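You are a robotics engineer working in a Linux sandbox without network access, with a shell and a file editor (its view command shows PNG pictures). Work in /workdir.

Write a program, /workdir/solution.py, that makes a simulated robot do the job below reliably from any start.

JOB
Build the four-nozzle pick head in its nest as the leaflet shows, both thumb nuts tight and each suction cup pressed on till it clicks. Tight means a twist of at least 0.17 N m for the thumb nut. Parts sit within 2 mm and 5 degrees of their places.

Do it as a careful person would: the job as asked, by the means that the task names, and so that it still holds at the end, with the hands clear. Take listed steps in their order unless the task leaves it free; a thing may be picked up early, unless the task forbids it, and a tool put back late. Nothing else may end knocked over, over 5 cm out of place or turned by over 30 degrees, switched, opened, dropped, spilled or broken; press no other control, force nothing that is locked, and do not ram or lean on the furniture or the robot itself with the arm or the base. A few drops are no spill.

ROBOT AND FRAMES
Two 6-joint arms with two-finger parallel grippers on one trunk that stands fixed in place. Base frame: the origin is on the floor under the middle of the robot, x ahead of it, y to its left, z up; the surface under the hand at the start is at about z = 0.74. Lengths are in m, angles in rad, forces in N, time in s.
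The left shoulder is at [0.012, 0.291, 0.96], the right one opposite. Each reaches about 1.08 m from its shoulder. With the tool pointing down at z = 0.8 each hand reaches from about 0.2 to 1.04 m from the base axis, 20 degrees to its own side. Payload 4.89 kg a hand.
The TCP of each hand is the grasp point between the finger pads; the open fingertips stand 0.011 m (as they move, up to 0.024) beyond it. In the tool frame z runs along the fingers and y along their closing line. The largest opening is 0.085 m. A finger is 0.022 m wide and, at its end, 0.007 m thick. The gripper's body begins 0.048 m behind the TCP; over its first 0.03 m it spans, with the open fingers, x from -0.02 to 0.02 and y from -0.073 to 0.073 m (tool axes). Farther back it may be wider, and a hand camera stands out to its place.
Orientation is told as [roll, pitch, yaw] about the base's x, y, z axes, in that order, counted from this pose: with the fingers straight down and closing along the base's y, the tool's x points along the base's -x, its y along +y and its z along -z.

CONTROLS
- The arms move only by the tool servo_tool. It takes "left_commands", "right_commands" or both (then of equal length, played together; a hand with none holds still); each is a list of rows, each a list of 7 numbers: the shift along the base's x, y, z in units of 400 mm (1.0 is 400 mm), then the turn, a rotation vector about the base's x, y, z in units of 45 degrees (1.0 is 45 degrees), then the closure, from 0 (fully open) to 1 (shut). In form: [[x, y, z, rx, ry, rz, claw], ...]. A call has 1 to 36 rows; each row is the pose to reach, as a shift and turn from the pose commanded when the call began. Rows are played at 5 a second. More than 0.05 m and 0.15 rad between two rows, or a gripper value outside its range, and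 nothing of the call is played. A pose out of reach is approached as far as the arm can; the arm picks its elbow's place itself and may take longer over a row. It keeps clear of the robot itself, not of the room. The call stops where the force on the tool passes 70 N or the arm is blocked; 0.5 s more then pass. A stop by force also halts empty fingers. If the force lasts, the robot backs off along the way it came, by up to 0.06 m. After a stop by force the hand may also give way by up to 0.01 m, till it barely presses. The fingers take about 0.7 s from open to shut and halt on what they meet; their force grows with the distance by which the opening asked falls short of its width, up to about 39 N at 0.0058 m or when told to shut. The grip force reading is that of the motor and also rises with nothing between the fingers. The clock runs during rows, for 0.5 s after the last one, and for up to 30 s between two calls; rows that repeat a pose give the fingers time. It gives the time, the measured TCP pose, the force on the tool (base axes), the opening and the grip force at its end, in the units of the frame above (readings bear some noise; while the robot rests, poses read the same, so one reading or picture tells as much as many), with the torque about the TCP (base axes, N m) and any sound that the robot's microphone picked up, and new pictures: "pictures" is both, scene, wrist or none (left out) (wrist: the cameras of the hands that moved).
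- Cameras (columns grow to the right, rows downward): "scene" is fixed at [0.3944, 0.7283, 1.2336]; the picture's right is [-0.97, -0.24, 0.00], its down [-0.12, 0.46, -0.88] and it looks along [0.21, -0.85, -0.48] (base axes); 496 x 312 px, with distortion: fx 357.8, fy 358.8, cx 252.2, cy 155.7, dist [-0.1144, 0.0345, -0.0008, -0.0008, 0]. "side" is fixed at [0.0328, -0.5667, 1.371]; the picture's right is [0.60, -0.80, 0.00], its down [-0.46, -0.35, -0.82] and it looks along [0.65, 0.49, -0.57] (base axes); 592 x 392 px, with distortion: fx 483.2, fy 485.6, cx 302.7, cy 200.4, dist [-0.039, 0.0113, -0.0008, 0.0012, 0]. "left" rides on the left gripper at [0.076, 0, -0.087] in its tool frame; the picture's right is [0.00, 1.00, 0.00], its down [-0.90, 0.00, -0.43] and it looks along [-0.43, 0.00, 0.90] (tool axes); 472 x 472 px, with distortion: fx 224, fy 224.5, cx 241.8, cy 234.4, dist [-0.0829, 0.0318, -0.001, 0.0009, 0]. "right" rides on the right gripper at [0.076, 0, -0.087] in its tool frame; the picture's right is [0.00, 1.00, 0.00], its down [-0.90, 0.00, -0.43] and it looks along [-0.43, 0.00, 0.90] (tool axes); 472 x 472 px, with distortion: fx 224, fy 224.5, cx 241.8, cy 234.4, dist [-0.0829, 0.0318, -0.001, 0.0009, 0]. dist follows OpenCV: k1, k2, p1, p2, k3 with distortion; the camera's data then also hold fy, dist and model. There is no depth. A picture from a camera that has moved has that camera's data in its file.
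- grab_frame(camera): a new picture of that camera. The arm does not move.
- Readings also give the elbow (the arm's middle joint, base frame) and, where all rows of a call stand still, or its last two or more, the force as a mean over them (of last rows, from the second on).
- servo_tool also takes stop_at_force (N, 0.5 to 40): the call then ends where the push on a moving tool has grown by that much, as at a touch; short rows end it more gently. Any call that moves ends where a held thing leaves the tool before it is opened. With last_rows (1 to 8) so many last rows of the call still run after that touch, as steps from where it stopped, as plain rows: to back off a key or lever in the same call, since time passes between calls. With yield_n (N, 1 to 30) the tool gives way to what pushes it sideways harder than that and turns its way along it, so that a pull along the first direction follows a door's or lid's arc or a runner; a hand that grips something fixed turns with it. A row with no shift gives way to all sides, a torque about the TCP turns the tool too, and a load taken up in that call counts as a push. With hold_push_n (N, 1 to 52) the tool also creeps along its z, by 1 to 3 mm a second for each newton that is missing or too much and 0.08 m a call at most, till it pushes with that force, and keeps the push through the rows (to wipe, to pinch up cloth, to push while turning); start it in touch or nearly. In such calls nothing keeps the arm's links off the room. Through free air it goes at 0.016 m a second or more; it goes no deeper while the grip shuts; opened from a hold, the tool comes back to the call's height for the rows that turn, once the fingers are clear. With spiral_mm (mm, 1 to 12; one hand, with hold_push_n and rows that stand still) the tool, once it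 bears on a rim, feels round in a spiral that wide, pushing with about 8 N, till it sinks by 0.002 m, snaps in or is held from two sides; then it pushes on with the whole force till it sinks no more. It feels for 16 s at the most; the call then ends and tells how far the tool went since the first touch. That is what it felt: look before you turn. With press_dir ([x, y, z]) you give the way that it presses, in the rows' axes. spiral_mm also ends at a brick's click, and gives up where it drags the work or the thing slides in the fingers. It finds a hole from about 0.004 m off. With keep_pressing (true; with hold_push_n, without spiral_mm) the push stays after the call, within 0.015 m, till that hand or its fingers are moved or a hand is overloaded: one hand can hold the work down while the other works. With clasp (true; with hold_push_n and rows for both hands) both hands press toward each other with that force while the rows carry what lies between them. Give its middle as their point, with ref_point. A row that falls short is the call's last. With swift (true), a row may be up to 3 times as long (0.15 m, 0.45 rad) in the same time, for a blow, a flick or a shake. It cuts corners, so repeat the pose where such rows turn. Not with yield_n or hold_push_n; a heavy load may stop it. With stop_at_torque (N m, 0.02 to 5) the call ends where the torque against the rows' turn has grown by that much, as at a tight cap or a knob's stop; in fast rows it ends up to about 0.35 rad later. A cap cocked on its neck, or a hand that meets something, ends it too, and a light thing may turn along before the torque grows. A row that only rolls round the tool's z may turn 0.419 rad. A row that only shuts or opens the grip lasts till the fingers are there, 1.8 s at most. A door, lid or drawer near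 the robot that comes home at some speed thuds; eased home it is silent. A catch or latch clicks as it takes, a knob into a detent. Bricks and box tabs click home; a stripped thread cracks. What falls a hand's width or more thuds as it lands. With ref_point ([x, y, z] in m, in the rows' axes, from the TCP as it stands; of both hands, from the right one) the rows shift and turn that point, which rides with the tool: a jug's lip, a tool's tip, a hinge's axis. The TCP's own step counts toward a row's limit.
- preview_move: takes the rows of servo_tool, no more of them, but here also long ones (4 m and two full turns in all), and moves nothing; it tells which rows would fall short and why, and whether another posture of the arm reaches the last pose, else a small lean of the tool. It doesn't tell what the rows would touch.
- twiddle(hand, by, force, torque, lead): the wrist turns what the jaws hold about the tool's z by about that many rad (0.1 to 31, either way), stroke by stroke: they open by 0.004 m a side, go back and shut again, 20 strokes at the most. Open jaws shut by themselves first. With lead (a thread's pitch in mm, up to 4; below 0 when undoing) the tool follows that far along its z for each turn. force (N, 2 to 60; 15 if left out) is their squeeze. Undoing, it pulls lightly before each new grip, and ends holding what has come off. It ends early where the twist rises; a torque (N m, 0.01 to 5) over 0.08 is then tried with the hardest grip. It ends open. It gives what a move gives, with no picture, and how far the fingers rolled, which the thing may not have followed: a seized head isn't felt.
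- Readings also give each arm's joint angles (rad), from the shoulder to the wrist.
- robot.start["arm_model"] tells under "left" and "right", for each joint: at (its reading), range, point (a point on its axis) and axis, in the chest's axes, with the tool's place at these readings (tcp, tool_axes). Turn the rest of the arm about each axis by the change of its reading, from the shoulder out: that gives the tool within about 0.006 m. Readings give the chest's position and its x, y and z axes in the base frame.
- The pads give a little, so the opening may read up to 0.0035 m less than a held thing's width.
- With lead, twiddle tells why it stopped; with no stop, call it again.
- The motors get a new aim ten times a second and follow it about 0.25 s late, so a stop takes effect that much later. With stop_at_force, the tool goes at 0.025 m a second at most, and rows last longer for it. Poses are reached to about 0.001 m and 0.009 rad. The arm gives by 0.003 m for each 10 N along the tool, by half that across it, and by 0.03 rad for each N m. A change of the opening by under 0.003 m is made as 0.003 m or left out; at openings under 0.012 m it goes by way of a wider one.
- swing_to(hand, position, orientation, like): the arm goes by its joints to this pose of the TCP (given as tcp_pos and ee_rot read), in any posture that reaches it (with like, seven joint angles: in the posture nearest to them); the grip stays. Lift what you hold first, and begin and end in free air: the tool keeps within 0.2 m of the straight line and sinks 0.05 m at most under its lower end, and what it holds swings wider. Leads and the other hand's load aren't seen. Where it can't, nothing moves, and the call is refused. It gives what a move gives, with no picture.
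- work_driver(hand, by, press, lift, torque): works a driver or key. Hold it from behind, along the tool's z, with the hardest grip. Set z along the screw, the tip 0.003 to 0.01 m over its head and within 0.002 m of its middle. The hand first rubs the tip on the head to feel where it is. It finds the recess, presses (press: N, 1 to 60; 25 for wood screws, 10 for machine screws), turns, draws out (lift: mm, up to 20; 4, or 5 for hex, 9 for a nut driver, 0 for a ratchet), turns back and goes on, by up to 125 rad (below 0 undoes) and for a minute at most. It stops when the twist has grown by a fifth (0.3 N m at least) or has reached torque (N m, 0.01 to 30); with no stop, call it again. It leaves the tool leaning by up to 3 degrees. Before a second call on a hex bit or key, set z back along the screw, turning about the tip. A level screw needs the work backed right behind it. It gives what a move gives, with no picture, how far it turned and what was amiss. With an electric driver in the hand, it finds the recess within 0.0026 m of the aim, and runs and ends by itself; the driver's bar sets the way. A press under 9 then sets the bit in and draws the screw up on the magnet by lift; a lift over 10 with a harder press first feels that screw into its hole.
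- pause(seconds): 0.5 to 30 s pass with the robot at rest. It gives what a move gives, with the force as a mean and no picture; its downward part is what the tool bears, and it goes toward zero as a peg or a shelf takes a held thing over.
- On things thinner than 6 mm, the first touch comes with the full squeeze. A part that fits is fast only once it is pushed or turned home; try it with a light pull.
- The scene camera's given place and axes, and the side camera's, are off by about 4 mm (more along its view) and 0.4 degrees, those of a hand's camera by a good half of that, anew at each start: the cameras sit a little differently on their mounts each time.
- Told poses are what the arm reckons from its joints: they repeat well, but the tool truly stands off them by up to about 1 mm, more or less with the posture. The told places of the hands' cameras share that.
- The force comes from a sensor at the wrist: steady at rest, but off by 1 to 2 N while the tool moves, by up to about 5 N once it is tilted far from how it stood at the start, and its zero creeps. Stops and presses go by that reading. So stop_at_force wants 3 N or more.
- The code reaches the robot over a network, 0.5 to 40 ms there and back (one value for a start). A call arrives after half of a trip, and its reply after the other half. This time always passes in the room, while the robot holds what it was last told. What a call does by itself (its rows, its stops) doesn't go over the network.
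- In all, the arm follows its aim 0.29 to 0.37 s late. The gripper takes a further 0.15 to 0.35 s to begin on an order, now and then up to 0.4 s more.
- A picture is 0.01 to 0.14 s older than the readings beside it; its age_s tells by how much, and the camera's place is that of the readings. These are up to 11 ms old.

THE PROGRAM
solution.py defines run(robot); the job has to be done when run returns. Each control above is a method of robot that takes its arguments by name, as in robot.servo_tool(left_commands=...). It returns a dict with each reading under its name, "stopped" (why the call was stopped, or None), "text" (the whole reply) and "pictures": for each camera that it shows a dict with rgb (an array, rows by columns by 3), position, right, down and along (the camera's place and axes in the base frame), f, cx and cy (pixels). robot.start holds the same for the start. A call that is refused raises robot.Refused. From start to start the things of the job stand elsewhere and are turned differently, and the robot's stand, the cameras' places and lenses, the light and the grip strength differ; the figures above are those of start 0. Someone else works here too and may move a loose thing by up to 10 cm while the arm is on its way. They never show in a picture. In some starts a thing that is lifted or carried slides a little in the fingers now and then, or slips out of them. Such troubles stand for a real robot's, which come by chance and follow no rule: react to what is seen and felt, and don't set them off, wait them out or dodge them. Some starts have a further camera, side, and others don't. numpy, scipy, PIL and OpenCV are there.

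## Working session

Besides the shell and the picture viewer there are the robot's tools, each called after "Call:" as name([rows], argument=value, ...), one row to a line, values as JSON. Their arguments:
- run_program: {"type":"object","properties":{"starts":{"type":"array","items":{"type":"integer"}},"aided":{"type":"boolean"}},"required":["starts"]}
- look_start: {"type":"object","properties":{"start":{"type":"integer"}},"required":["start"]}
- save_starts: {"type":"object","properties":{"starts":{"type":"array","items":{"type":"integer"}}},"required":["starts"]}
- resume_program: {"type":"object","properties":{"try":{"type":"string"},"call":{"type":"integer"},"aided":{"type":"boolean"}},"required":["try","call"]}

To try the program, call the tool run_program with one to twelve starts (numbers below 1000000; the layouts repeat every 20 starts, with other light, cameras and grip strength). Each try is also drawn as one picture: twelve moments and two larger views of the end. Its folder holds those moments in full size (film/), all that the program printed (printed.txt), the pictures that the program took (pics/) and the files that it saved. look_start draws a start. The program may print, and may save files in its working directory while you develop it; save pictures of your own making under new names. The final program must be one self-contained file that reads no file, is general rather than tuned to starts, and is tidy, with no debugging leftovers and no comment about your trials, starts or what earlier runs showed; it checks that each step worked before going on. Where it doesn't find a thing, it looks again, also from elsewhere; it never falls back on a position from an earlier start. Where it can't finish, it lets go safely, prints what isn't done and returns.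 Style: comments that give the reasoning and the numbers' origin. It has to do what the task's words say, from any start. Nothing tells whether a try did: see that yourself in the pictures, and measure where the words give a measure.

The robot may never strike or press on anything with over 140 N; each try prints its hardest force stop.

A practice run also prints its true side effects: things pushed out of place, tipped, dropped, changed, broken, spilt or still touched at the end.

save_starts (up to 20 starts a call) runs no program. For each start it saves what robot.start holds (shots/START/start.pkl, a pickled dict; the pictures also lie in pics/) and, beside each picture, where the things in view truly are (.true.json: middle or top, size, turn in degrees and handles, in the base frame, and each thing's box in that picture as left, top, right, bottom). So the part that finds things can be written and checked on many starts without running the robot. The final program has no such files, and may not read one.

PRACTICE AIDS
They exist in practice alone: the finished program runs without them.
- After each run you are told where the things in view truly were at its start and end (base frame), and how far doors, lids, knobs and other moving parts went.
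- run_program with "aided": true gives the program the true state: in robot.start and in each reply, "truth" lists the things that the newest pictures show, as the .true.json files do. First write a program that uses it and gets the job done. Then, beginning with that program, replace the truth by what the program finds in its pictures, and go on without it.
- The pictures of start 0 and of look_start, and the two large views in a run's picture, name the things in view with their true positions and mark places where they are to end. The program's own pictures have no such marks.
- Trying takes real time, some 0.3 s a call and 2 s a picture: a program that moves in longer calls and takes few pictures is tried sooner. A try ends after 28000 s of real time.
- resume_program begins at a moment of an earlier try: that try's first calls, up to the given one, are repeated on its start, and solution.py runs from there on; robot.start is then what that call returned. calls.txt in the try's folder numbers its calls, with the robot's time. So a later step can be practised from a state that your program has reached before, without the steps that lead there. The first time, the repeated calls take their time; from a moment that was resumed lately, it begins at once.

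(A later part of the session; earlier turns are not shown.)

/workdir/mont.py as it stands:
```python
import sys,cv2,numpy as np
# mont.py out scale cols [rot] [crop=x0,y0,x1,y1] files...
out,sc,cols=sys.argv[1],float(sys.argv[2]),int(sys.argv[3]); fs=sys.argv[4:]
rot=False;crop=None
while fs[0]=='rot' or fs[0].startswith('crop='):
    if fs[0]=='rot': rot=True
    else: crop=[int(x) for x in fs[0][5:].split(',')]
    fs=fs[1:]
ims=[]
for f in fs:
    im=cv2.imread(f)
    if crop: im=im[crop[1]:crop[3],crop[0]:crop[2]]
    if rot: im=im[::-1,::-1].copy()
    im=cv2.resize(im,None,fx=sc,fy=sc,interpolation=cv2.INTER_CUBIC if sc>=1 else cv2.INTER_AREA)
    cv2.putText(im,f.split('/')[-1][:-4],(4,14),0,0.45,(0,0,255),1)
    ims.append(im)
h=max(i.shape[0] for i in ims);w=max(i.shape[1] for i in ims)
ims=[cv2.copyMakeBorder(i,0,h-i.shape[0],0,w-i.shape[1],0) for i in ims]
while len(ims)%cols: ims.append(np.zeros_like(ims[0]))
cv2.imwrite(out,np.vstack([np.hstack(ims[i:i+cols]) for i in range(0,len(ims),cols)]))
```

View /workdir/v/a.png

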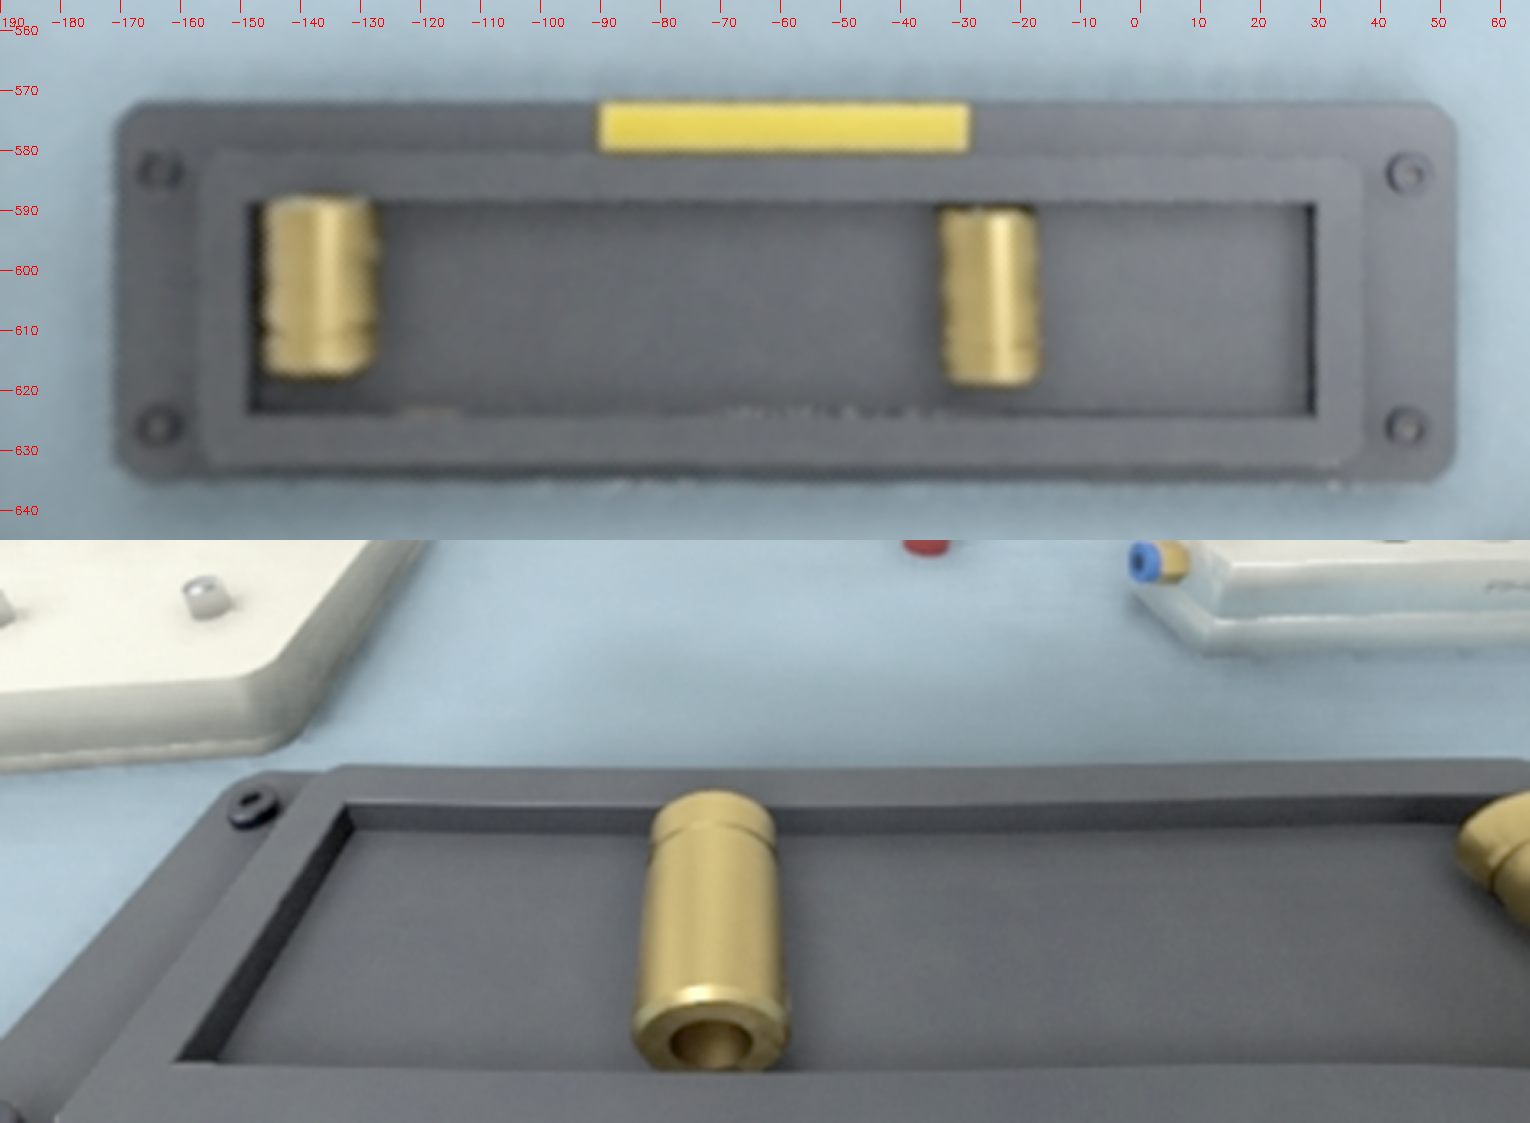

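```bash
cd /workdir; cat > meas.py <<'E'
import pickle,numpy as np,cv2,sys
from scipy.spatial.transform import Rotation as Rot
from scipy.optimize import least_squares
np.set_printoptions(precision=3,suppress=True,linewidth=160)
R0=np.diag([-1.,1.,-1.])
a=np.array([-0.43,0,0.903]);a/=np.linalg.norm(a);r=np.array([0,1.,0]);M=np.array([r,np.cross(a,r),a]).T
D=np.array([-0.0829,0.0318,-0.001,0.0009,0])
def proj(P,R,t):
    P=(P-t)@R;x=P[...,0]/P[...,2];y=P[...,1]/P[...,2];r2=x*x+y*y;k=1+D[0]*r2+D[1]*r2*r2
    return np.stack([224*(x*k+2*D[2]*x*y+D[3]*(r2+2*x*x))+241.8,224.5*(y*k+D[2]*(r2+2*y*y)+2*D[3]*x*y)+234.4],-1),P[...,2]
def okuv(uv):
    u,v=uv.T;return (u>6)&(u<465)&(v>6)&((v<258)|((v<350)&(u>180)&(u<303)))
def seg(a,b,n):
    a=np.array(a,float);b=np.array(b,float);s=(np.arange(n)+.5)[:,None]/n;return a+(b-a)*s,np.tile((b-a)/np.linalg.norm(b-a),(n,1))
def rect(x0,x1,y0,y1,z,nx,ny,m=0):
    return [seg([x0+m,y0,z],[x1-m,y0,z],nx),seg([x1,y0+m,z],[x1,y1-m,z],ny),seg([x1-m,y1,z],[x0+m,y1,z],nx),seg([x0,y1-m,z],[x0,y0+m,z],ny)]
def circ(x,y,z,r,n):
    t=np.arange(n)*2*np.pi/n;return [(np.stack([x+r*np.cos(t),y+r*np.sin(t),z+0*t],1),np.stack([-np.sin(t),np.cos(t),0*t],1))]
def place(L,x,y,yaw):
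    R=Rot.from_euler('z',yaw,degrees=True).as_matrix();P=np.vstack([l[0] for l in L]);T=np.vstack([l[1] for l in L])
    return (P@R.T+[x,y,0])/1000,T@R.T
def search(im,uv,n,w,pol):
    s=np.arange(-w-1,w+1.01,.25);t=np.stack([-n[:,1],n[:,0]],1)
    pr=0
    for k in(-1,0,1):
        X=(uv[:,None]+s[None,:,None]*n[:,None]+k*t[:,None]).astype('f');pr=pr+cv2.remap(im,X[...,0],X[...,1],cv2.INTER_CUBIC)/3
    d=pr[:,4:]-pr[:,:-4];g=np.linalg.norm(d,axis=2)
    g=g*((d.sum(2)*pol[:,None])>=0)
    i=g[:,1:-1].argmax(1)+1;k=np.arange(len(i));a,b,c=g[k,i-1],g[k,i],g[k,i+1]
    ok=(b>=a)&(b>=c)&(b>12)
    return s[2:-2][i]+.25*.5*(a-c)/np.minimum(a-2*b+c,-1e-6),ok
def fit(S,par,free,model,mode,ws=(5,3,2,1.5,1.5),draw=None):
    def pose(s,p):
        c=s['pic'];Rc=Rot.from_matrix(np.array([c['right'],c['down'],c['along']]).T).as_matrix();t=c['position']
        if mode=='tcp':
            Rt=Rot.from_euler('xyz',s['rpy']).as_matrix()@R0;Rc=Rt@M;t=s['p']+Rt@[0.0756,0,-0.0868]
        k=s['side'][0];j=s.get('j','')
        g=lambda n:np.array([p.get(n+x,0) for x in 'xyz'])/1000
        return Rc@Rot.from_rotvec(g(k+'w')).as_matrix(),t+Rc@M.T@g(k+'d')+g(k+'b')+g('v%s'%j)
    for w in ws:
        obs=[]
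        P,T,pol,sil,lab=model(par)
        for s in S:
            R,t=pose(s,par);uv,z=proj(P,R,t);tt=proj(P+T*1e-4,R,t)[0]-uv;tt/=np.linalg.norm(tt,axis=1)[:,None]
            out=np.cross(T,[0,0,1.]);n=np.stack([-tt[:,1],tt[:,0]],1)
            n*=np.sign(((proj(P+out*1e-4,R,t)[0]-uv)*n).sum(1))[:,None]
            face=((t-P)*out).sum(1)
            v=okuv(uv)&(z>0.02)&(z<0.4)&((sil==0)|(face*sil<0))
            if not v.any(): obs.append(None);continue
            o,ok=search(s['pic']['rgb'].astype('f'),uv[v],n[v],w,pol[v]);i=np.where(v)[0][ok]
            obs.append((i,uv[i]+n[i]*o[ok][:,None],n[i]))
        def res(x):
            p=dict(par,**dict(zip(free,x)));P=model(p)[0]
            return np.concatenate([((proj(P[o[0]],*pose(s,p))[0]-o[1])*o[2]).sum(1) for s,o in zip(S,obs) if o is not None]+[np.array([p[k] for k in free if k[0]=='v'])*1.0])
        f=least_squares(res,[par.get(k,0) for k in free],loss='cauchy',f_scale=max(.25,w/6),diff_step=None,x_scale=1.0,max_nfev=12)
        par=dict(par,**dict(zip(free,f.x)))
    print(mode,'n',len(f.fun),'mad',np.median(abs(f.fun)).round(3),' '.join('%s=%.2f'%(k,par[k]) for k in free))
    return par
E
cat > t5.py <<'E'
from meas import *
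S=pickle.load(open('runs/003_start0/shots.pkl','rb'));S=S[:9]+S[13:16]
for j,s in enumerate(S): s['j']=j
par=dict(nx=604,ny=-59,na=-90,lw=30,l0=-31,l1=-23.5,lz=750,ow=111,o0=-31,o1=31,oz=750,pw=86.5,p0=-16,p1=19,pz=756,
 bx=701,by=-218,ba=92,bw=85,bd=17,bz=764,hr=8.2,hp=26,rx=607,ry=-275,ra=-89,rw=85,rd=50,rz=750,kx=430,ky=-70,ka=-145,kw=86,kd=13,kz=748,kr=4.3,kr2=3.5,ks=74)
def model(p):
    L=[];
    def add(l,pose,pol,sil,lab):
        P,T=place(l,*pose);n=len(P);L.append((P,T,np.full(n,pol),np.full(n,sil),np.full(n,lab)))
    N=(p['nx'],p['ny'],p['na'])
    add(rect(-p['lw'],p['lw'],p['l0'],p['l1'],p['lz'],12,3,1.5),N,-1,0,0)
    add(rect(-p['ow'],p['ow'],p['o0'],p['o1'],p['oz'],20,10,8),N,1,1,1)
    add(rect(-p['pw'],p['pw'],p['p0'],p['p1'],p['pz'],20,8,3),N,1,-1,2)
    B=(p['bx'],p['by'],p['ba'])
    add(rect(-p['bw'],p['bw'],-p['bd'],p['bd'],p['bz'],20,6,3),B,-1,0,3)
    add(sum([circ(k*p['hp'],0,p['bz'],p['hr'],16) for k in(-1.5,-.5,.5,1.5)],[]),B,1,0,4)
    add(rect(-p['rw'],p['rw'],-p['rd'],p['rd'],p['rz'],20,14,8),(p['rx'],p['ry'],p['ra']),-1,0,5)
    Kp=(p['kx'],p['ky'],p['ka'])
    add(rect(-p['kw'],p['kw'],-p['kd'],p['kd'],p['kz'],20,5,5),Kp,0,1,6)
    add(sum([circ(k*26,0,p['kz'],p['kr'],10) for k in(-1.5,-.5,.5,1.5)]+[circ(k*p['ks'],0,p['kz'],p['kr2'],10) for k in(-1,1)],[]),Kp,1,0,7)
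    return [np.concatenate([l[i] for l in L]) for i in range(5)]
free=[k for k in par if k not in('o0','hp')]+['lwx','lwy','lwz','ldx','ldy','ldz']
p=fit(S,par,free,model,'cam',(7,5,3,2,1.5,1.5))
p2=fit(S,p,free,model,'tcp',(2,1.5,1.5))
p3=fit(S,p,free+['v%d%s'%(j,x) for j in range(len(S)) for x in 'xyz'],model,'cam',(1.5,1.5))
pickle.dump(p,open('v/par.pkl','wb'))
E
time python3 t5.py
```

```text
cam n 2518 mad 0.153 nx=603.07 ny=-59.99 na=-89.87 lw=30.33 l0=-29.96 l1=-22.65 lz=750.64 ow=112.11 o1=33.00 oz=748.87 pw=86.04 p0=-14.32 p1=20.71 pz=756.20 bx=701.95 by=-218.45 ba=92.55 bw=85.99 bd=17.03 bz=764.03 hr=7.79 rx=606.54 ry=-272.53 ra=-89.94 rw=80.25 rd=50.04 rz=750.26 kx=431.43 ky=-70.45 ka=-145.15 kw=85.89 kd=12.96 kz=747.93 kr=4.26 kr2=3.23 ks=76.17 lwx=1.74 lwy=1.71 lwz=-2.85 ldx=-1.03 ldy=0.29 ldz=1.07
tcp n 2516 mad 0.159 nx=601.96 ny=-59.81 na=-89.87 lw=30.24 l0=-30.03 l1=-22.77 lz=751.15 ow=111.77 o1=32.77 oz=749.73 pw=85.95 p0=-14.43 p1=20.59 pz=756.62 bx=700.65 by=-218.10 ba=92.58 bw=85.94 bd=17.03 bz=764.49 hr=7.81 rx=605.34 ry=-259.43 ra=-89.94 rw=93.03 rd=49.96 rz=750.83 kx=430.46 ky=-70.16 ka=-145.13 kw=85.75 kd=12.94 kz=748.42 kr=4.26 kr2=3.22 ks=75.98 lwx=1.77 lwy=1.28 lwz=-3.65 ldx=-1.15 ldy=0.55 ldz=0.82
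cam n 2567 mad 0.132 nx=603.27 ny=-60.05 na=-89.89 lw=30.21 l0=-30.06 l1=-22.77 lz=750.60 ow=111.76 o1=32.70 oz=749.17 pw=86.05 p0=-14.50 p1=20.53 pz=756.13 bx=701.86 by=-218.40 ba=92.55 bw=86.00 bd=17.02 bz=763.89 hr=7.76 rx=606.55 ry=-274.07 ra=-89.93 rw=78.52 rd=49.97 rz=750.25 kx=431.79 ky=-70.44 ka=-145.15 kw=85.83 kd=12.95 kz=747.88 kr=4.26 kr2=3.22 ks=76.02 lwx=1.18 lwy=0.49 lwz=-2.94 ldx=-1.04 ldy=0.60 ldz=1.55 v0x=-0.22 v0y=0.20 v0z=0.18 v1x=-0.02 v1y=-0.02 v1z=-0.02 v2x=0.10 v2y=0.10 v2z=-0.05 v3x=0.05 v3y=0.12 v3z=-0.03 v4x=-0.05 v4y=0.11 v4z=0.06 v5x=-0.06 v5y=0.04 v5z=-0.03 v6x=0.22 v6y=-0.10 v6z=-0.06 v7x=0.03 v7y=-0.14 v7z=-0.13 v8x=0.01 v8y=-0.04 v8z=0.09 v9x=0.06 v9y=0.04 v9z=0.03 v10x=-0.50 v10y=-0.15 v10z=0.33 v11x=-0.00 v11y=-0.45 v11z=-0.35
real	0m17.316s
user	0m20.857s
sys	0m0.157s
```

```bash
cd /workdir
cat > src/10_arm.py <<'E'
# ---------------------------------------------------------------- arm and gripper

TOOL_DOWN = np.diag([-1.0, 1.0, -1.0])      # the tool's axes at zero roll, pitch and yaw
UP = np.array([0.0, 0.0, 1.0])
FULL_GAP = 0.0853

# Link lengths, from robot.start["arm_model"] turned back to zero readings.
SIDE_OFFSET, UPPER_ARM, FOREARM, WRIST_LINK, HAND_LENGTH = 0.134, 0.425, 0.392, 0.100, 0.242


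def unit(v):
    return v / np.maximum(np.linalg.norm(v, axis=-1, keepdims=True), 1e-12)


def wrap(angle):
    return (angle + np.pi) % (2 * np.pi) - np.pi


def turn(rotvec):
    return Rotation.from_rotvec(rotvec).as_matrix()


def heading(angle):
    return np.array([np.cos(angle), np.sin(angle), 0.0])


def tool_axes(yaw, tilt=0.0):
    """The tool turned by yaw and leaning about its closing line; tilt > 0 lifts the camera."""
    return turn(UP * yaw) @ turn([0.0, tilt, 0.0]) @ TOOL_DOWN


def tip_reach(gap):
    """How far the fingertips stand beyond the TCP: they swing on 57.5 mm parallel links,
    from 11 mm when open to 24 mm when shut."""
    return np.sqrt(0.0575 ** 2 - (gap / 2 - 0.0057) ** 2) - 0.0333


class Arm:
    """One arm. Its poses are in the work frame: the told pose plus `offset`, which the
    calibration finds so that both arms agree on where the bench and the nest are."""

    def __init__(self, robot, side):
        self.robot, self.side = robot, side
        self.sign = 1.0 if side == "left" else -1.0
        self.base = np.add(robot.start["chest position"], robot.start["arm_model"][side]["point"][0])
        self.offset = np.zeros(3)
        self.mount = np.zeros(6)            # the camera's turn and shift from its told place
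        self.camera_bias = []               # told camera place less that which the told TCP implies
        self.white = None                   # the camera's colour of the bench
        self.reply = robot.start
        self.closure = float(np.clip(1 - self.gap / FULL_GAP, 0, 1))

    def read(self, name):
        return np.array(self.reply[f"{self.side}_{name}"], float)

    pos = property(lambda self: self.read("tcp_pos") + self.offset)
    axes = property(lambda self: Rotation.from_euler("xyz", self.read("ee_rot")).as_matrix() @ TOOL_DOWN)
    gap = property(lambda self: float(self.read("finger_gap")))
    force = property(lambda self: self.read("contact_force"))

    def call(self, control, **arguments):
        self.reply = getattr(self.robot, control)(**arguments)
        return self.reply

    def posture(self, pos, axes):
        """Elbow-up inverse kinematics: (spare reach, last joint's angle, elbow, first wrist joint,
        wrist centre, direction of the parallel joint axes)."""
        wrist = pos - HAND_LENGTH * axes[:, 2]
        w = wrist - self.base
        swing = np.arctan2(w[1], w[0]) + np.arcsin(self.sign * SIDE_OFFSET / max(np.hypot(w[0], w[1]), 0.14))
        out, across = heading(swing), heading(swing + np.pi / 2)
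        link = unit(np.cross(axes[:, 2], across))
        w = w - WRIST_LINK * link
        far, high = w @ out, w[2]
        span = np.hypot(far, high)
        bend = np.arccos(np.clip((span ** 2 - UPPER_ARM ** 2 - FOREARM ** 2) / (2 * UPPER_ARM * FOREARM), -1, 1))
        lean = np.arctan2(far, high) - np.arctan2(FOREARM * np.sin(bend), UPPER_ARM + FOREARM * np.cos(bend))
        elbow = self.base + UPPER_ARM * (np.sin(lean) * out + np.cos(lean) * UP)
        roll = np.arctan2(np.cross(axes[:, 0], link) @ axes[:, 2], -link @ axes[:, 0])
        spare = min(UPPER_ARM + FOREARM - span, span - 0.2)
        return spare, roll, elbow, self.base + far * out + high * UP, wrist, across

    def reaches(self, pos, axes, spare=0.004):
        """The last joint ends at 3.05 rad; 2.85 leaves room for corrections."""
        left, roll = self.posture(pos, axes)[:2]
        return left > spare and abs(roll) < 2.85

    def rows_to(self, pos, axes, speed, least=1):
        """Poses along an eased straight line. The wrist rolls the way that stays inside its range."""
        start, first = self.pos, self.axes
        swing = np.cross(first[:, 2], axes[:, 2])
        swing = unit(swing) * np.arctan2(np.linalg.norm(swing), first[:, 2] @ axes[:, 2])
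        spin = Rotation.from_matrix((turn(swing) @ first).T @ axes).as_rotvec()[2]
        spin += 2 * np.pi * np.round((self.posture(pos, axes)[1] - self.posture(start, first)[1] - spin) / (2 * np.pi))
        # The easing peaks at 1.25 times the mean step; rows may be 0.05 m and 0.15 rad apart.
        need = max(np.linalg.norm(pos - start) / 0.038, np.hypot(np.linalg.norm(swing), spin) / 0.115)
        count = max(least, int(np.ceil(need / speed)))
        s = np.arange(1, count + 1) / count
        s = s - 0.25 * np.sin(2 * np.pi * s) / (2 * np.pi)
        return [(start + k * (pos - start), turn(k * swing) @ first @ turn(UP * k * spin)) for k in s]

    def encode(self, poses, origin):
        pos, axes = origin
        return [[*map(float, (p - pos) / 0.4),
                 *map(float, Rotation.from_matrix(a @ axes.T).as_rotvec() / (np.pi / 4)), self.closure]
                for p, a in poses]

    def play(self, poses, **options):
        """Plays poses, 20 rows a call so that no call turns by half a turn. Returns why it was stopped."""
        origin = (self.pos, self.axes)
        for i in range(0, len(poses), 20):
            part = poses[i:i + 20]
            self.call("servo_tool", **{f"{self.side}_commands": self.encode(part, origin)}, **options)
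            if self.reply["stopped"]:
                break
            origin = part[-1]
        return self.reply["stopped"]

    def move(self, pos=None, axes=None, speed=1.0, rest=0, **options):
        pos = self.pos if pos is None else np.asarray(pos, float)
        poses = self.rows_to(pos, self.axes if axes is None else axes, speed)
        return self.play(poses + poses[-1:] * rest, **options)

    def stay(self, rows, **options):
        return self.play([(self.pos, self.axes)] * rows, **options)
E
cat > src/dev_hook.py <<'E'
# ---- development only
import pickle, time, os, sys
class Logged:
    def __init__(s, robot):
        s._r = robot; s.start = robot.start; s.Refused = robot.Refused; s.n = 0
        s.f = open('log.pkl', 'wb'); pickle.dump(('start', {}, robot.start), s.f)
    def __getattr__(s, name):
        def f(**kw):
            o = getattr(s._r, name)(**kw); s.n += 1
            pickle.dump((name, kw, o), s.f); s.f.flush()
            return o
        return f
def show(a, tag=''):
    o = a.reply
    print('%-10s t=%.1f' % (tag, o['clock']), 'p', (a.pos * 1000).round(1), 'r', a.read('ee_rot'), 'F', a.force, 'T', a.read('wrist_torque'), 'gap %.1f' % (a.gap * 1000), a.read('gripper_force'), o['stopped'] or '')
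np.set_printoptions(suppress=True, linewidth=170, precision=4)
E
cat > src/00_head.py <<'E'
import cv2
import numpy as np
from scipy import ndimage
from scipy.optimize import least_squares
from scipy.spatial.transform import Rotation

E
cat > exp1.py <<'E'
def run(robot):
    robot=Logged(robot)
    L=Arm(robot,'left'); R=Arm(robot,'right')
    for a in (L,R): print(a.posture(a.pos,a.axes)[:3],a.read('joint angles'),a.read('elbow'))
    # gripper pictures
    R.move([0.55,-0.12,0.95],tool_axes(0)); show(R)
    L.reply=R.reply
    cam=np.array([0.0756,0,-0.0868])
    A=tool_axes(-np.pi/2,-1.1)
    L.move(np.array([0.55,0.17,1.0])-A@cam,A); show(L)
    for yaw,c in ((0,0),(np.pi/2,0),(np.pi/2,0.7),(np.pi/4,0.7),(0,0.7)):
        R.reply=L.reply; R.closure=c; R.move([0.55,-0.12,0.95],tool_axes(yaw),rest=4); show(R); robot.grab_frame(camera='left')
    L.move([0.5,0.3,1.0],tool_axes(0))
    R.reply=L.reply
    for c in (0,0.2,0.4,0.5,0.6,0.7,0.75,0.8,0.85,0.9,1.0):
        R.closure=c; R.stay(1); show(R,'c=%.2f'%c)
    print(R.reply['text'])
    # settling and small corrections
    for tg in ([0.42,-0.3,0.80],[0.45,-0.36,0.79]):
        for i in range(4):
            R.move(tg,tool_axes(0.3)); show(R,'corr')
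        R.call('pause',seconds=1.0); show(R,'pause')
    for c in (1.0,0.75,0.5):
        R.closure=c; R.stay(1)
        R.move([0.45,-0.36,0.77]); show(R,'above')
        R.move([0.45,-0.36,0.755],speed=0.03,stop_at_force=3); show(R,'touch')
        R.call('pause',seconds=0.5); show(R,'pause'); print('tip',R.pos[2]-0.74,tip_reach(R.gap))
        R.move([0.45,-0.36,0.775]); show(R,'up')
    print(R.reply['text'])
E
cat src/00_head.py src/10_arm.py src/dev_hook.py exp1.py > solution.py
```

```text
(no output)
```

Call:
run_program(starts=[0])

```text
start 0: the program ran to its end; ended at 71 s after 50 calls; force stops 0; side effects: none; picture: runs/004_start0/film.png
truly, at the start (base frame, m): manifold block middle [0.701, -0.218, 0.777], turned 92.0 degrees; guide bush middle [0.446, -0.06, 0.761], turned -105.0 degrees; nozzle shaft middle [0.706, 0.21, 0.777], turned -83.0 degrees; guide bush middle [0.601, -0.132, 0.758], turned -90.0 degrees; nozzle shaft middle [0.711, 0.168, 0.777], turned -83.0 degrees; guide bush middle [0.659, 0.308, 0.753], turned -163.0 degrees; nozzle shaft middle [0.716, 0.127, 0.777], turned -83.0 degrees; guide bush middle [0.602, -0.026, 0.758], turned -88.0 degrees; nozzle shaft middle [0.721, 0.085, 0.777], turned -83.0 degrees; spacer sleeve middle [0.457, -0.209, 0.757], turned -48.0 degrees; spacer sleeve middle [0.737, -0.082, 0.757], turned -39.0 degrees; keeper bar middle [0.43, -0.07, 0.744], turned -145.0 degrees; suction cup middle [0.592, -0.223, 0.76], turned -5.0 degrees; suction cup middle [0.527, -0.23, 0.751], turned 167.0 degrees; suction cup middle [0.76, -0.214, 0.751], turned 105.0 degrees; suction cup middle [0.751, -0.16, 0.751], turned 62.0 degrees
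truly, at the end (base frame, m): manifold block middle [0.701, -0.218, 0.777], turned 92.0 degrees; guide bush middle [0.446, -0.06, 0.761], turned -105.0 degrees; nozzle shaft middle [0.706, 0.21, 0.777], turned -83.0 degrees; guide bush middle [0.601, -0.132, 0.758], turned -90.0 degrees; nozzle shaft middle [0.711, 0.168, 0.777], turned -83.0 degrees; guide bush middle [0.659, 0.308, 0.753], turned -163.0 degrees; nozzle shaft middle [0.716, 0.127, 0.777], turned -83.0 degrees; guide bush middle [0.602, -0.026, 0.758], turned -88.0 degrees; nozzle shaft middle [0.721, 0.085, 0.777], turned -83.0 degrees; spacer sleeve middle [0.457, -0.209, 0.757], turned -48.0 degrees; spacer sleeve middle [0.737, -0.082, 0.757], turned -39.0 degrees; keeper bar middle [0.43, -0.07, 0.744], turned -145.0 degrees; suction cup middle [0.592, -0.223, 0.76], turned -5.0 degrees; suction cup middle [0.527, -0.23, 0.751], turned 167.0 degrees; suction cup middle [0.76, -0.214, 0.751], turned 105.0 degrees; suction cup middle [0.751, -0.16, 0.751], turned 62.0 degrees
ow's line, as far along as the tool got
pause      t=58.0 p [ 449.6 -360.3  763.8] r [-0.004 -0.003  0.298] F [-0.1  0.2  0.8] T [-0.02  0.01  0.03] gap 0.0 31.0 
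tip 0.023800000000000043 0.023916780755299398
up         t=58.8 p [ 450.7 -360.3  774.7] r [-0.004 -0.005  0.298] F [-0.3  0.  -0.2] T [-0.02 -0.02 -0.01] gap 0.0 31.5 
above      t=61.1 p [ 449.6 -360.5  770.7] r [-0.004 -0.005  0.298] F [-0.2  0.5  0.7] T [-0.06 -0.02  0.01] gap 20.8 0.0 
touch      t=63.2 p [ 450.  -359.2  764.1] r [-0.002 -0.003  0.298] F [ 0.4 -0.1  0.7] T [0.03 0.04 0.01] gap 20.8 0.1 stopped in row 8 (right hand): the force on the tool changed by as much as was asked; the commanded pose now lies on the row's line, as far along as the tool got
pause      t=64.2 p [ 450.  -359.2  764.1] r [-0.004 -0.005  0.298] F [ 0.2 -0.1  0.3] T [0.02 0.04 0.02] gap 20.8 0.0 
tip 0.02410000000000001 0.024007591120199775
up         t=65.1 p [ 450.5 -360.5  775.1] r [-0.004 -0.005  0.298] F [-0.2  0.5 -0.2] T [-0.07  0.   -0.02] gap 20.8 0.0 
above      t=67.2 p [ 450.  -359.4  770.2] r [-0.004 -0.005  0.298] F [0.  0.4 0.1] T [-0.06  0.    0.  ] gap 42.8 0.0 
touch      t=69.5 p [ 449.3 -360.5  762.1] r [-0.002 -0.003  0.298] F [0.2 0.1 0.2] T [0.01 0.02 0.02] gap 42.8 0.0 stopped in row 9 (right hand): the force on the tool changed by as much as was asked; the commanded pose now lies on the row's line, as far along as the tool got
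pause      t=70.6 p [ 449.3 -360.5  762.1] r [-0.004 -0.005  0.298] F [0.2 0.1 0.1] T [-0.01  0.03  0.02] gap 42.8 0.1 
tip 0.02210000000000001 0.022015097396642085
up         t=71.4 p [ 450.6 -360.1  775. ] r [-0.004 -0.005  0.298] F [-0.3 -0.1 -0.3] T [ 0.01 -0.04  0.  ] gap 42.8 0.1 
clock: 71.4
left_tcp_pos: [0.4996, 0.3, 0.9999]
left_ee_rot: [-0.002, 0.0, 0.004]
left_contact_force: [0.0, -0.4, 0.4]
left_wrist_torque: [0.06, -0.01, -0.03]
left_finger_gap: 0.0853
left_gripper_force: 0.1
left_joint angles: [-0.033, -0.072, 0.0, 2.012, 1.941, 1.569, -0.03]
left_elbow: [0.03, 0.4121, 1.3841]
right_tcp_pos: [0.4506, -0.3601, 0.775]
right_ee_rot: [-0.004, -0.005, 0.298]
right_contact_force: [-0.3, -0.1, -0.3]
right_wrist_torque: [0.01, -0.04, 0.0]
right_finger_gap: 0.0428
right_gripper_force: 0.1
right_joint angles: [-0.194, 0.25, 0.0, 2.457, 2.712, 1.571, -0.492]
right_elbow: [0.1639, -0.433, 1.3719]
right joints allow a turn about the tool's z of: [3.491, -2.443]
chest position: [0.0, 0.0001, 0.96]
chest axes: [[1.0, 0.0, 0.0], [0.0, 1.0, 0.0], [0.0, 0.0, 1.0]]
```

```bash
cd /workdir
grep -v "^left\|^right\|^chest\|^clock" runs/004_start0/printed.txt | cut -c1-140 | head -34; P=runs/004_start0/pics; ls $P | tr '\n' ' '; python3 mont.py v/a.png 1.5 3 rot crop=110,20,370,330 $(ls $P/*left.png | tail -5)
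```

```text
(np.float64(0.23482216296476854), np.float64(-0.3579447394316835), array([0.1457, 0.3883, 1.3751])) [0.356 0.216 0.    1.557 1.773 1.571 0.3
(np.float64(0.2390374043167568), np.float64(-0.1129123515112331), array([ 0.1828, -0.4336,  1.3666])) [-0.112  0.295  0.     1.571  1.868  1
           t=2.3 p [ 549.5 -120.1  950.1] r [-0.002 -0.002  0.   ] F [ 0.  -0.3  0. ] T [0.06 0.   0.02] gap 85.3 0.0 
           t=6.3 p [ 550.1   58.2 1028.4] r [ 0.009 -1.102 -1.581] F [-0.7  0.6 -0.1] T [-0.04 -0.13  0.02] gap 85.3 0.0 
           t=8.0 p [ 549.8 -120.5  950.2] r [0. 0. 0.] F [ 0.  -0.6  0.1] T [ 0.09 -0.02  0.  ] gap 85.3 0.0 
           t=12.2 p [ 550.  -119.3  950. ] r [ 0.002 -0.002  1.569] F [ 0.   0.3 -0.1] T [-0.04  0.01  0.  ] gap 85.3 0.1 
           t=16.5 p [ 550.  -119.1  950.2] r [ 0.004 -0.002  3.135] F [-0.1 -0.4 -0.2] T [0.06 0.   0.  ] gap 25.6 0.0 
           t=17.8 p [ 549.3 -118.1  950.2] r [ 0.004 -0.001 -2.904] F [-0.3 -0.3  0. ] T [ 0.05 -0.04  0.01] gap 25.6 0.0 
           t=19.5 p [ 550.8 -117.8  949. ] r [ 0.004 -0.001 -2.904] F [-0.4 -0.1  0.4] T [ 0.   -0.05  0.01] gap 25.6 0.0 
c=0.00     t=25.0 p [ 550.6 -117.5  949. ] r [ 0.004 -0.003 -2.904] F [-0.2  0.   0.2] T [ 0.01 -0.02  0.  ] gap 85.3 0.1 
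c=0.20     t=26.2 p [ 550.6 -117.5  949. ] r [ 0.004 -0.003 -2.904] F [-0.3  0.   0.1] T [ 0.   -0.03  0.01] gap 68.5 0.1 
c=0.40     t=27.4 p [ 550.7 -117.5  949. ] r [ 0.004 -0.003 -2.904] F [-0.4  0.   0.1] T [-0.01 -0.05  0.  ] gap 51.2 0.2 
c=0.50     t=28.7 p [ 550.6 -117.5  949. ] r [ 0.004 -0.003 -2.904] F [-0.3  0.2  0.2] T [-0.02 -0.05  0.01] gap 42.4 0.0 
c=0.60     t=29.9 p [ 550.7 -117.5  949. ] r [ 0.004 -0.003 -2.904] F [-0.4  0.   0.1] T [ 0.   -0.06  0.01] gap 34.4 0.0 
c=0.70     t=31.2 p [ 550.6 -117.5  949. ] r [ 0.004 -0.003 -2.904] F [-0.3  0.1  0.1] T [-0.01 -0.03  0.  ] gap 25.2 0.1 
c=0.75     t=32.4 p [ 550.6 -117.5  949. ] r [ 0.004 -0.003 -2.904] F [-0.2  0.1  0.2] T [-0.01 -0.02  0.  ] gap 21.2 0.0 
c=0.80     t=33.4 p [ 550.6 -117.5  949. ] r [ 0.004 -0.003 -2.904] F [-0.4  0.   0.2] T [-0.01 -0.05  0.01] gap 17.2 0.0 
c=0.85     t=34.7 p [ 550.6 -117.5  949. ] r [ 0.004 -0.003 -2.904] F [-0.3  0.1 -0.1] T [-0.02 -0.04  0.  ] gap 12.4 0.1 
c=0.90     t=36.1 p [ 550.6 -117.5  949. ] r [ 0.004 -0.003 -2.904] F [-0.1  0.1  0.2] T [-0.02 -0.01  0.01] gap 8.8 0.1 
c=1.00     t=37.4 p [ 550.7 -117.5  949. ] r [ 0.004 -0.003 -2.904] F [-0.5  0.1  0.1] T [-0.01 -0.06  0.  ] gap 0.0 31.2 
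corr       t=44.0 p [ 419.  -299.5  800.1] r [-0.002  0.005  0.298] F [0.2 0.1 0.2] T [0.   0.05 0.02] gap 0.0 31.1 
corr       t=44.9 p [ 420.9 -300.6  800.1] r [-0.003 -0.004  0.298] F [-0.1 -0.3  0.5] T [0.05 0.   0.01] gap 0.0 30.8 
corr       t=45.7 p [ 419.5 -299.9  800.3] r [0.005 0.004 0.299] F [ 0.5 -0.5  0.1] T [ 0.07  0.09 -0.02] gap 0.0 31.6 
corr       t=46.5 p [ 419.7 -300.   800.5] r [-0.003 -0.005  0.307] F [-0.2 -0.3 -0.1] T [ 0.05 -0.01  0.  ] gap 0.0 31.6 
pause      t=48.1 p [ 419.4 -299.9  800.4] r [-0.003 -0.003  0.307] F [-0.1 -0.1  0.1] T [0.01 0.01 0.  ] gap 0.0 31.8 
corr       t=49.1 p [ 450.4 -359.9  789.8] r [0.    0.005 0.298] F [-0.2  0.7  0.3] T [-0.09 -0.01  0.01] gap 0.0 31.4 
corr       t=49.9 p [ 450.6 -359.8  789.9] r [-0.003 -0.005  0.299] F [-0.4  0.   0. ] T [ 0.01 -0.05 -0.01] gap 0.0 31.5 
corr       t=50.8 p [ 449.5 -360.2  789.8] r [0.007 0.003 0.299] F [0.1 0.5 0.2] T [-0.08  0.03  0.01] gap 0.0 31.5 
corr       t=51.6 p [ 450.4 -359.8  790.1] r [-0.004 -0.005  0.298] F [-0.2 -0.1 -0.3] T [ 0.   -0.03 -0.01] gap 0.0 31.4 
pause      t=53.1 p [ 450.3 -359.8  790. ] r [-0.004 -0.003  0.298] F [-0.1 -0.1 -0.4] T [ 0.02 -0.01 -0.01] gap 0.0 31.7 
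above      t=54.8 p [ 449.1 -360.1  770.3] r [-0.004 -0.003  0.298] F [-0.1 -0.2  0.6] T [0.02 0.   0.01] gap 0.0 31.5 
touch      t=57.0 p [ 449.6 -360.3  763.8] r [-0.004 -0.003  0.298] F [0.4 0.2 1. ] T [-0.03  0.05  0.02] gap 0.0 31.9 stopped in row 8 (rig
pause      t=58.0 p [ 449.6 -360.3  763.8] r [-0.004 -0.003  0.298] F [-0.1  0.2  0.8] T [-0.02  0.01  0.03] gap 0.0 31.0 
tip 0.023800000000000043 0.023916780755299398
000_left.json 000_left.png 000_right.json 000_right.png 000_scene.json 000_scene.png 000_side.json 000_side.png 005_left.json 005_left.png 008_left.json 008_left.png 010_left.json 010_left.png 013_left.json 013_left.png 015_left.json 015_left.png 
```

View /workdir/v/a.png

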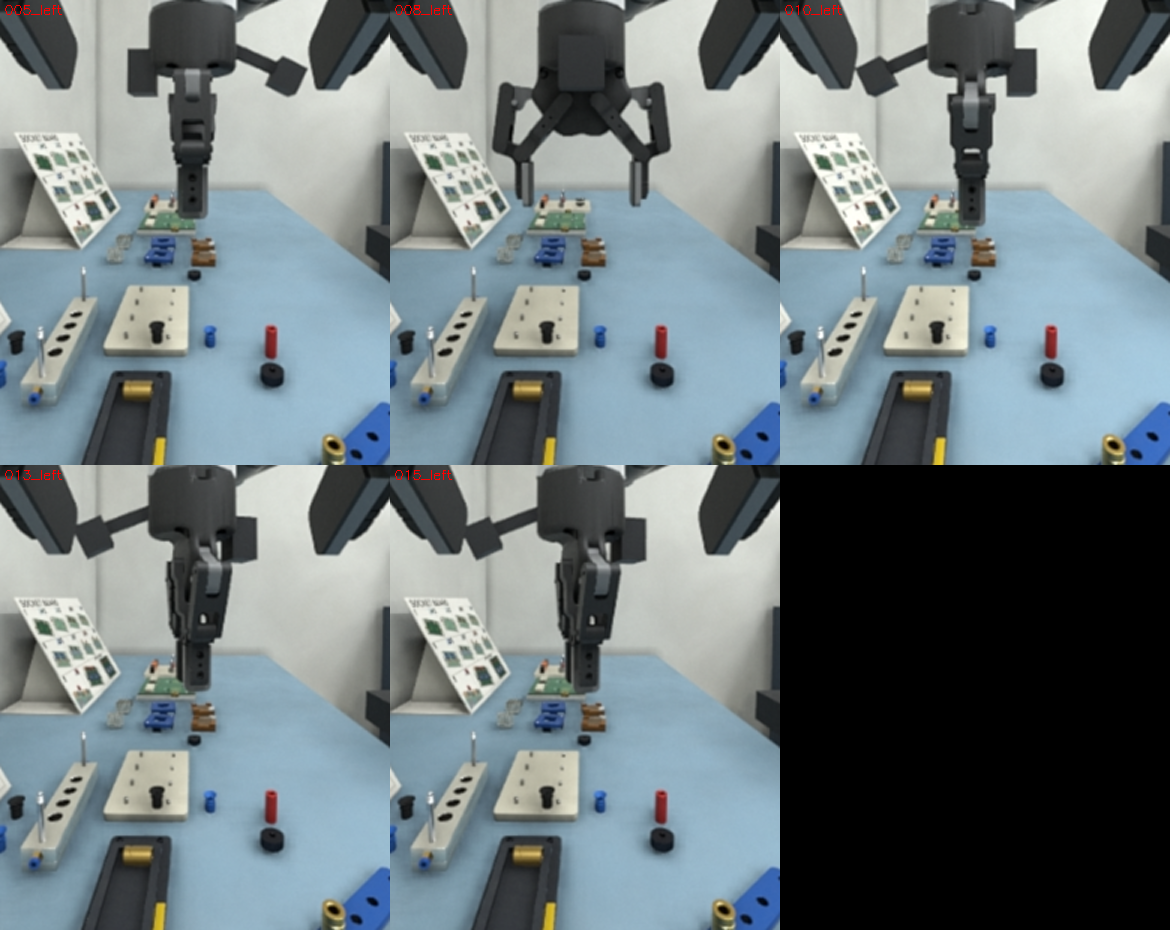

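```bash
cd /workdir; cat > exp2.py <<'E'
def run(robot):
    robot=Logged(robot)
    R=Arm(robot,'right')
    P=np.array([0.66,-0.02,0.86]);A=tool_axes(0.0)
    R.move([0.66,-0.2,1.0]); 
    robot.servo_tool(left_commands=[[-0.05*k/2,0.1*k,0,0,0,0,0] for k in range(1,6)])
    R.move(P+[0,0,0.04],A)
    cur=np.array([0,0,0.04]); base=R.pos-cur
    def go(L,tag):
        nonlocal cur
        rows=[[*map(float,(np.array(l)/1000-cur)/0.4),0,0,0,0] for l in L]
        R.call('servo_tool',right_commands=rows); cur=np.array(L[-1])/1000
        print('%-8s'%tag,L[-1],'err',((R.pos-P-cur)*1000).round(1),R.read('ee_rot')*1000)
    go([[0,0,30],[0,0,20],[0,0,10],[0,0,0]],'down')
    for d in ([0.3,0,0],[0.6,0,0],[0.3,0,0],[0,0,0],[0,0.3,0],[0,0.6,0],[0,0.3,0],[0,0,0],[0,-0.5,0]): go([d],'small')
    for d in ([0,0],[0,0],[0.3,0.3],[-0.4,0.5],[0,0]):
        go([[d[0],d[1],10],[d[0],d[1],10],[d[0],d[1],6],[d[0],d[1],3],[d[0],d[1],1],[d[0],d[1],0]],'updown')
    for d in ([0,0],[0,0],[0.3,0.3],[-0.4,0.5],[0,0]):
        go([[d[0]+3*k,d[1]-3*k,10*k] for k in (1,1,0.6,0.3,0.1,0)],'diag')
    for z in (-1,-2,-4,-8,-16): go([[0,0,z]],'on')
    for d in ([0,0],[0,0],[0.3,0.3],[-0.4,0.5],[0,0]):
        go([[d[0]+3*k,d[1]-3*k,10*k] for k in (1,1,0)],'fast')
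    for i in range(2): go([[0,0,0]]*5,'still')
    for z in (-1,-2,-4,-8,-16): go([[0,0,z]],'on')
E
cat src/00_head.py src/10_arm.py src/dev_hook.py exp2.py > solution.py
python3 - <<'E'
import pickle,cv2,numpy as np
f=open('/workdir/runs/004_start0/log.pkl','rb');L=[]
try:
    while 1:L.append(pickle.load(f))
except EOFError: pass
ims=[]
for i in (5,8):
    c=L[i][2]['pictures']['left'];tcp=np.array(L[i-1][2]['right_tcp_pos'])
    R=np.array([c['right'],c['down'],c['along']]).T
    Z,X=np.meshgrid(np.arange(0.17,-0.03,-0.0004),np.arange(0.11,-0.11,-0.0004),indexing='ij')
    P=np.stack([X,X*0,Z],-1)+tcp
    uv=cv2.projectPoints(((P-c['position'])@R).reshape(-1,3),np.zeros(3),np.zeros(3),np.array([[224,0,241.8],[0,224.5,234.4],[0,0,1]]),c['dist'])[0].reshape(*X.shape,2).astype('f')
    im=cv2.remap(c['rgb'][...,::-1].copy(),uv[...,0],uv[...,1],cv2.INTER_CUBIC);im=(255*(im/255)**0.6).astype('u1')
    for k in range(-100,101,20): cv2.line(im,(int((110-k)*2.5),0),(int((110-k)*2.5),500),(0,0,255),1); cv2.putText(im,str(k),(int((110-k)*2.5),495),0,.35,(0,0,255))
    for k in range(-20,170,20): cv2.line(im,(0,int((170-k)*2.5)),(550,int((170-k)*2.5)),(0,0,255),1); cv2.putText(im,str(k),(0,int((170-k)*2.5)),0,.35,(0,0,255))
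    ims.append(im)
cv2.imwrite('/workdir/v/a.png',np.hstack(ims))
E
```

```text
Traceback (most recent call last):
  File "<stdin>", line 8, in <module>
KeyError: 'left'
```

Call:
run_program(starts=[0])

```text
start 0: the program ran to its end; ended at 51 s after 40 calls; force stops 0; side effects: none; picture: runs/005_start0/film.png
truly, at the start (base frame, m): manifold block middle [0.701, -0.218, 0.777], turned 92.0 degrees; guide bush middle [0.446, -0.06, 0.761], turned -105.0 degrees; nozzle shaft middle [0.706, 0.21, 0.777], turned -83.0 degrees; guide bush middle [0.601, -0.132, 0.758], turned -90.0 degrees; nozzle shaft middle [0.711, 0.168, 0.777], turned -83.0 degrees; guide bush middle [0.659, 0.308, 0.753], turned -163.0 degrees; nozzle shaft middle [0.716, 0.127, 0.777], turned -83.0 degrees; guide bush middle [0.602, -0.026, 0.758], turned -88.0 degrees; nozzle shaft middle [0.721, 0.085, 0.777], turned -83.0 degrees; spacer sleeve middle [0.457, -0.209, 0.757], turned -48.0 degrees; spacer sleeve middle [0.737, -0.082, 0.757], turned -39.0 degrees; keeper bar middle [0.43, -0.07, 0.744], turned -145.0 degrees; suction cup middle [0.592, -0.223, 0.76], turned -5.0 degrees; suction cup middle [0.527, -0.23, 0.751], turned 167.0 degrees; suction cup middle [0.76, -0.214, 0.751], turned 105.0 degrees; suction cup middle [0.751, -0.16, 0.751], turned 62.0 degrees
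truly, at the end (base frame, m): manifold block middle [0.701, -0.218, 0.777], turned 92.0 degrees; guide bush middle [0.446, -0.06, 0.761], turned -105.0 degrees; nozzle shaft middle [0.706, 0.21, 0.777], turned -83.0 degrees; guide bush middle [0.601, -0.132, 0.758], turned -90.0 degrees; nozzle shaft middle [0.711, 0.168, 0.777], turned -83.0 degrees; guide bush middle [0.659, 0.308, 0.753], turned -163.0 degrees; nozzle shaft middle [0.716, 0.127, 0.777], turned -83.0 degrees; guide bush middle [0.602, -0.026, 0.758], turned -88.0 degrees; nozzle shaft middle [0.721, 0.085, 0.777], turned -83.0 degrees; spacer sleeve middle [0.457, -0.209, 0.757], turned -48.0 degrees; spacer sleeve middle [0.737, -0.082, 0.757], turned -39.0 degrees; keeper bar middle [0.43, -0.07, 0.744], turned -145.0 degrees; suction cup middle [0.592, -0.223, 0.76], turned -5.0 degrees; suction cup middle [0.527, -0.23, 0.751], turned 167.0 degrees; suction cup middle [0.76, -0.214, 0.751], turned 105.0 degrees; suction cup middle [0.751, -0.16, 0.751], turned 62.0 degrees
down     [0, 0, 0] err [-0.5 -0.6 -0.2] [2. 2. 2.]
small    [0.3, 0, 0] err [ 0.2 -0.2  0. ] [2. 2. 2.]
small    [0.6, 0, 0] err [-0.1 -0.2  0. ] [2. 2. 2.]
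small    [0.3, 0, 0] err [ 0.2 -0.2  0. ] [2. 2. 2.]
small    [0, 0, 0] err [ 0.5 -0.2  0. ] [2. 2. 2.]
small    [0, 0.3, 0] err [ 0.5 -0.5  0. ] [2. 2. 2.]
small    [0, 0.6, 0] err [0.1 0.3 0. ] [2. 2. 2.]
small    [0, 0.3, 0] err [ 0.2  0.5 -0.1] [2. 2. 2.]
small    [0, 0, 0] err [ 0.4 -0.1  0. ] [2. 2. 2.]
small    [0, -0.5, 0] err [0.4 0.5 0.1] [2. 2. 2.]
updown   [0, 0, 0] err [-0.1 -0.2  0.2] [2. 2. 2.]
updown   [0, 0, 0] err [-0.1 -0.2 -0.1] [2. 2. 2.]
updown   [0.3, 0.3, 0] err [ 0.1  0.1 -0.4] [2. 2. 2.]
updown   [-0.4, 0.5, 0] err [-0.2 -0.4  0. ] [2. 2. 2.]
updown   [0, 0, 0] err [-0.2  0.2 -0.4] [2. 2. 2.]
diag     [0, 0, 0] err [ 0.   0.4 -0.1] [2. 2. 2.]
diag     [0, 0, 0] err [-0.1  0.4 -0.2] [2. 2. 2.]
diag     [0.3, 0.3, 0] err [-0.3 -0.3 -0.2] [2. 2. 2.]
diag     [-0.4, 0.5, 0] err [-0.   0.5 -0.2] [2. 2. 2.]
diag     [0, 0, 0] err [-0.3 -0.4 -0.5] [2. 2. 2.]
on       [0, 0, -1] err [-0.2 -0.2 -0.5] [2. 2. 2.]
on       [0, 0, -2] err [-0.4 -0.4 -0.6] [2. 2. 2.]
on       [0, 0, -4] err [-0.3 -0.3 -0.7] [2. 2. 2.]
on       [0, 0, -8] err [-0.2 -0.3  0.2] [2. 2. 2.]
on       [0, 0, -16] err [ 0.  -0.3 -0.5] [2. 2. 2.]
fast     [0, 0, 0] err [-0.3 -0.4 -0.3] [2. 2. 2.]
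fast     [0, 0, 0] err [-0.1 -0.2 -0.4] [2. 2. 2.]
fast     [0.3, 0.3, 0] err [-0.1 -0.4 -0.4] [2. 2. 2.]
fast     [-0.4, 0.5, 0] err [-0.4  0.2 -0.4] [2. 2. 2.]
fast     [0, 0, 0] err [-0.7 -0.5 -0.3] [2. 2. 2.]
still    [0, 0, 0] err [-0.6 -0.5 -0.2] [2. 2. 2.]
still    [0, 0, 0] err [-0.6 -0.5 -0.2] [2. 2. 2.]
on       [0, 0, -1] err [-0.3 -0.5 -0.3] [2. 2. 2.]
on       [0, 0, -2] err [-0.4 -0.5 -0.4] [2. 2. 2.]
on       [0, 0, -4] err [-0.4 -0.5 -0.2] [2. 2. 2.]
on       [0, 0, -8] err [-0.6 -0.5 -0.7] [2. 2. 2.]
on       [0, 0, -16] err [-0.3 -0.7 -0.3] [2. 2. 2.]
```

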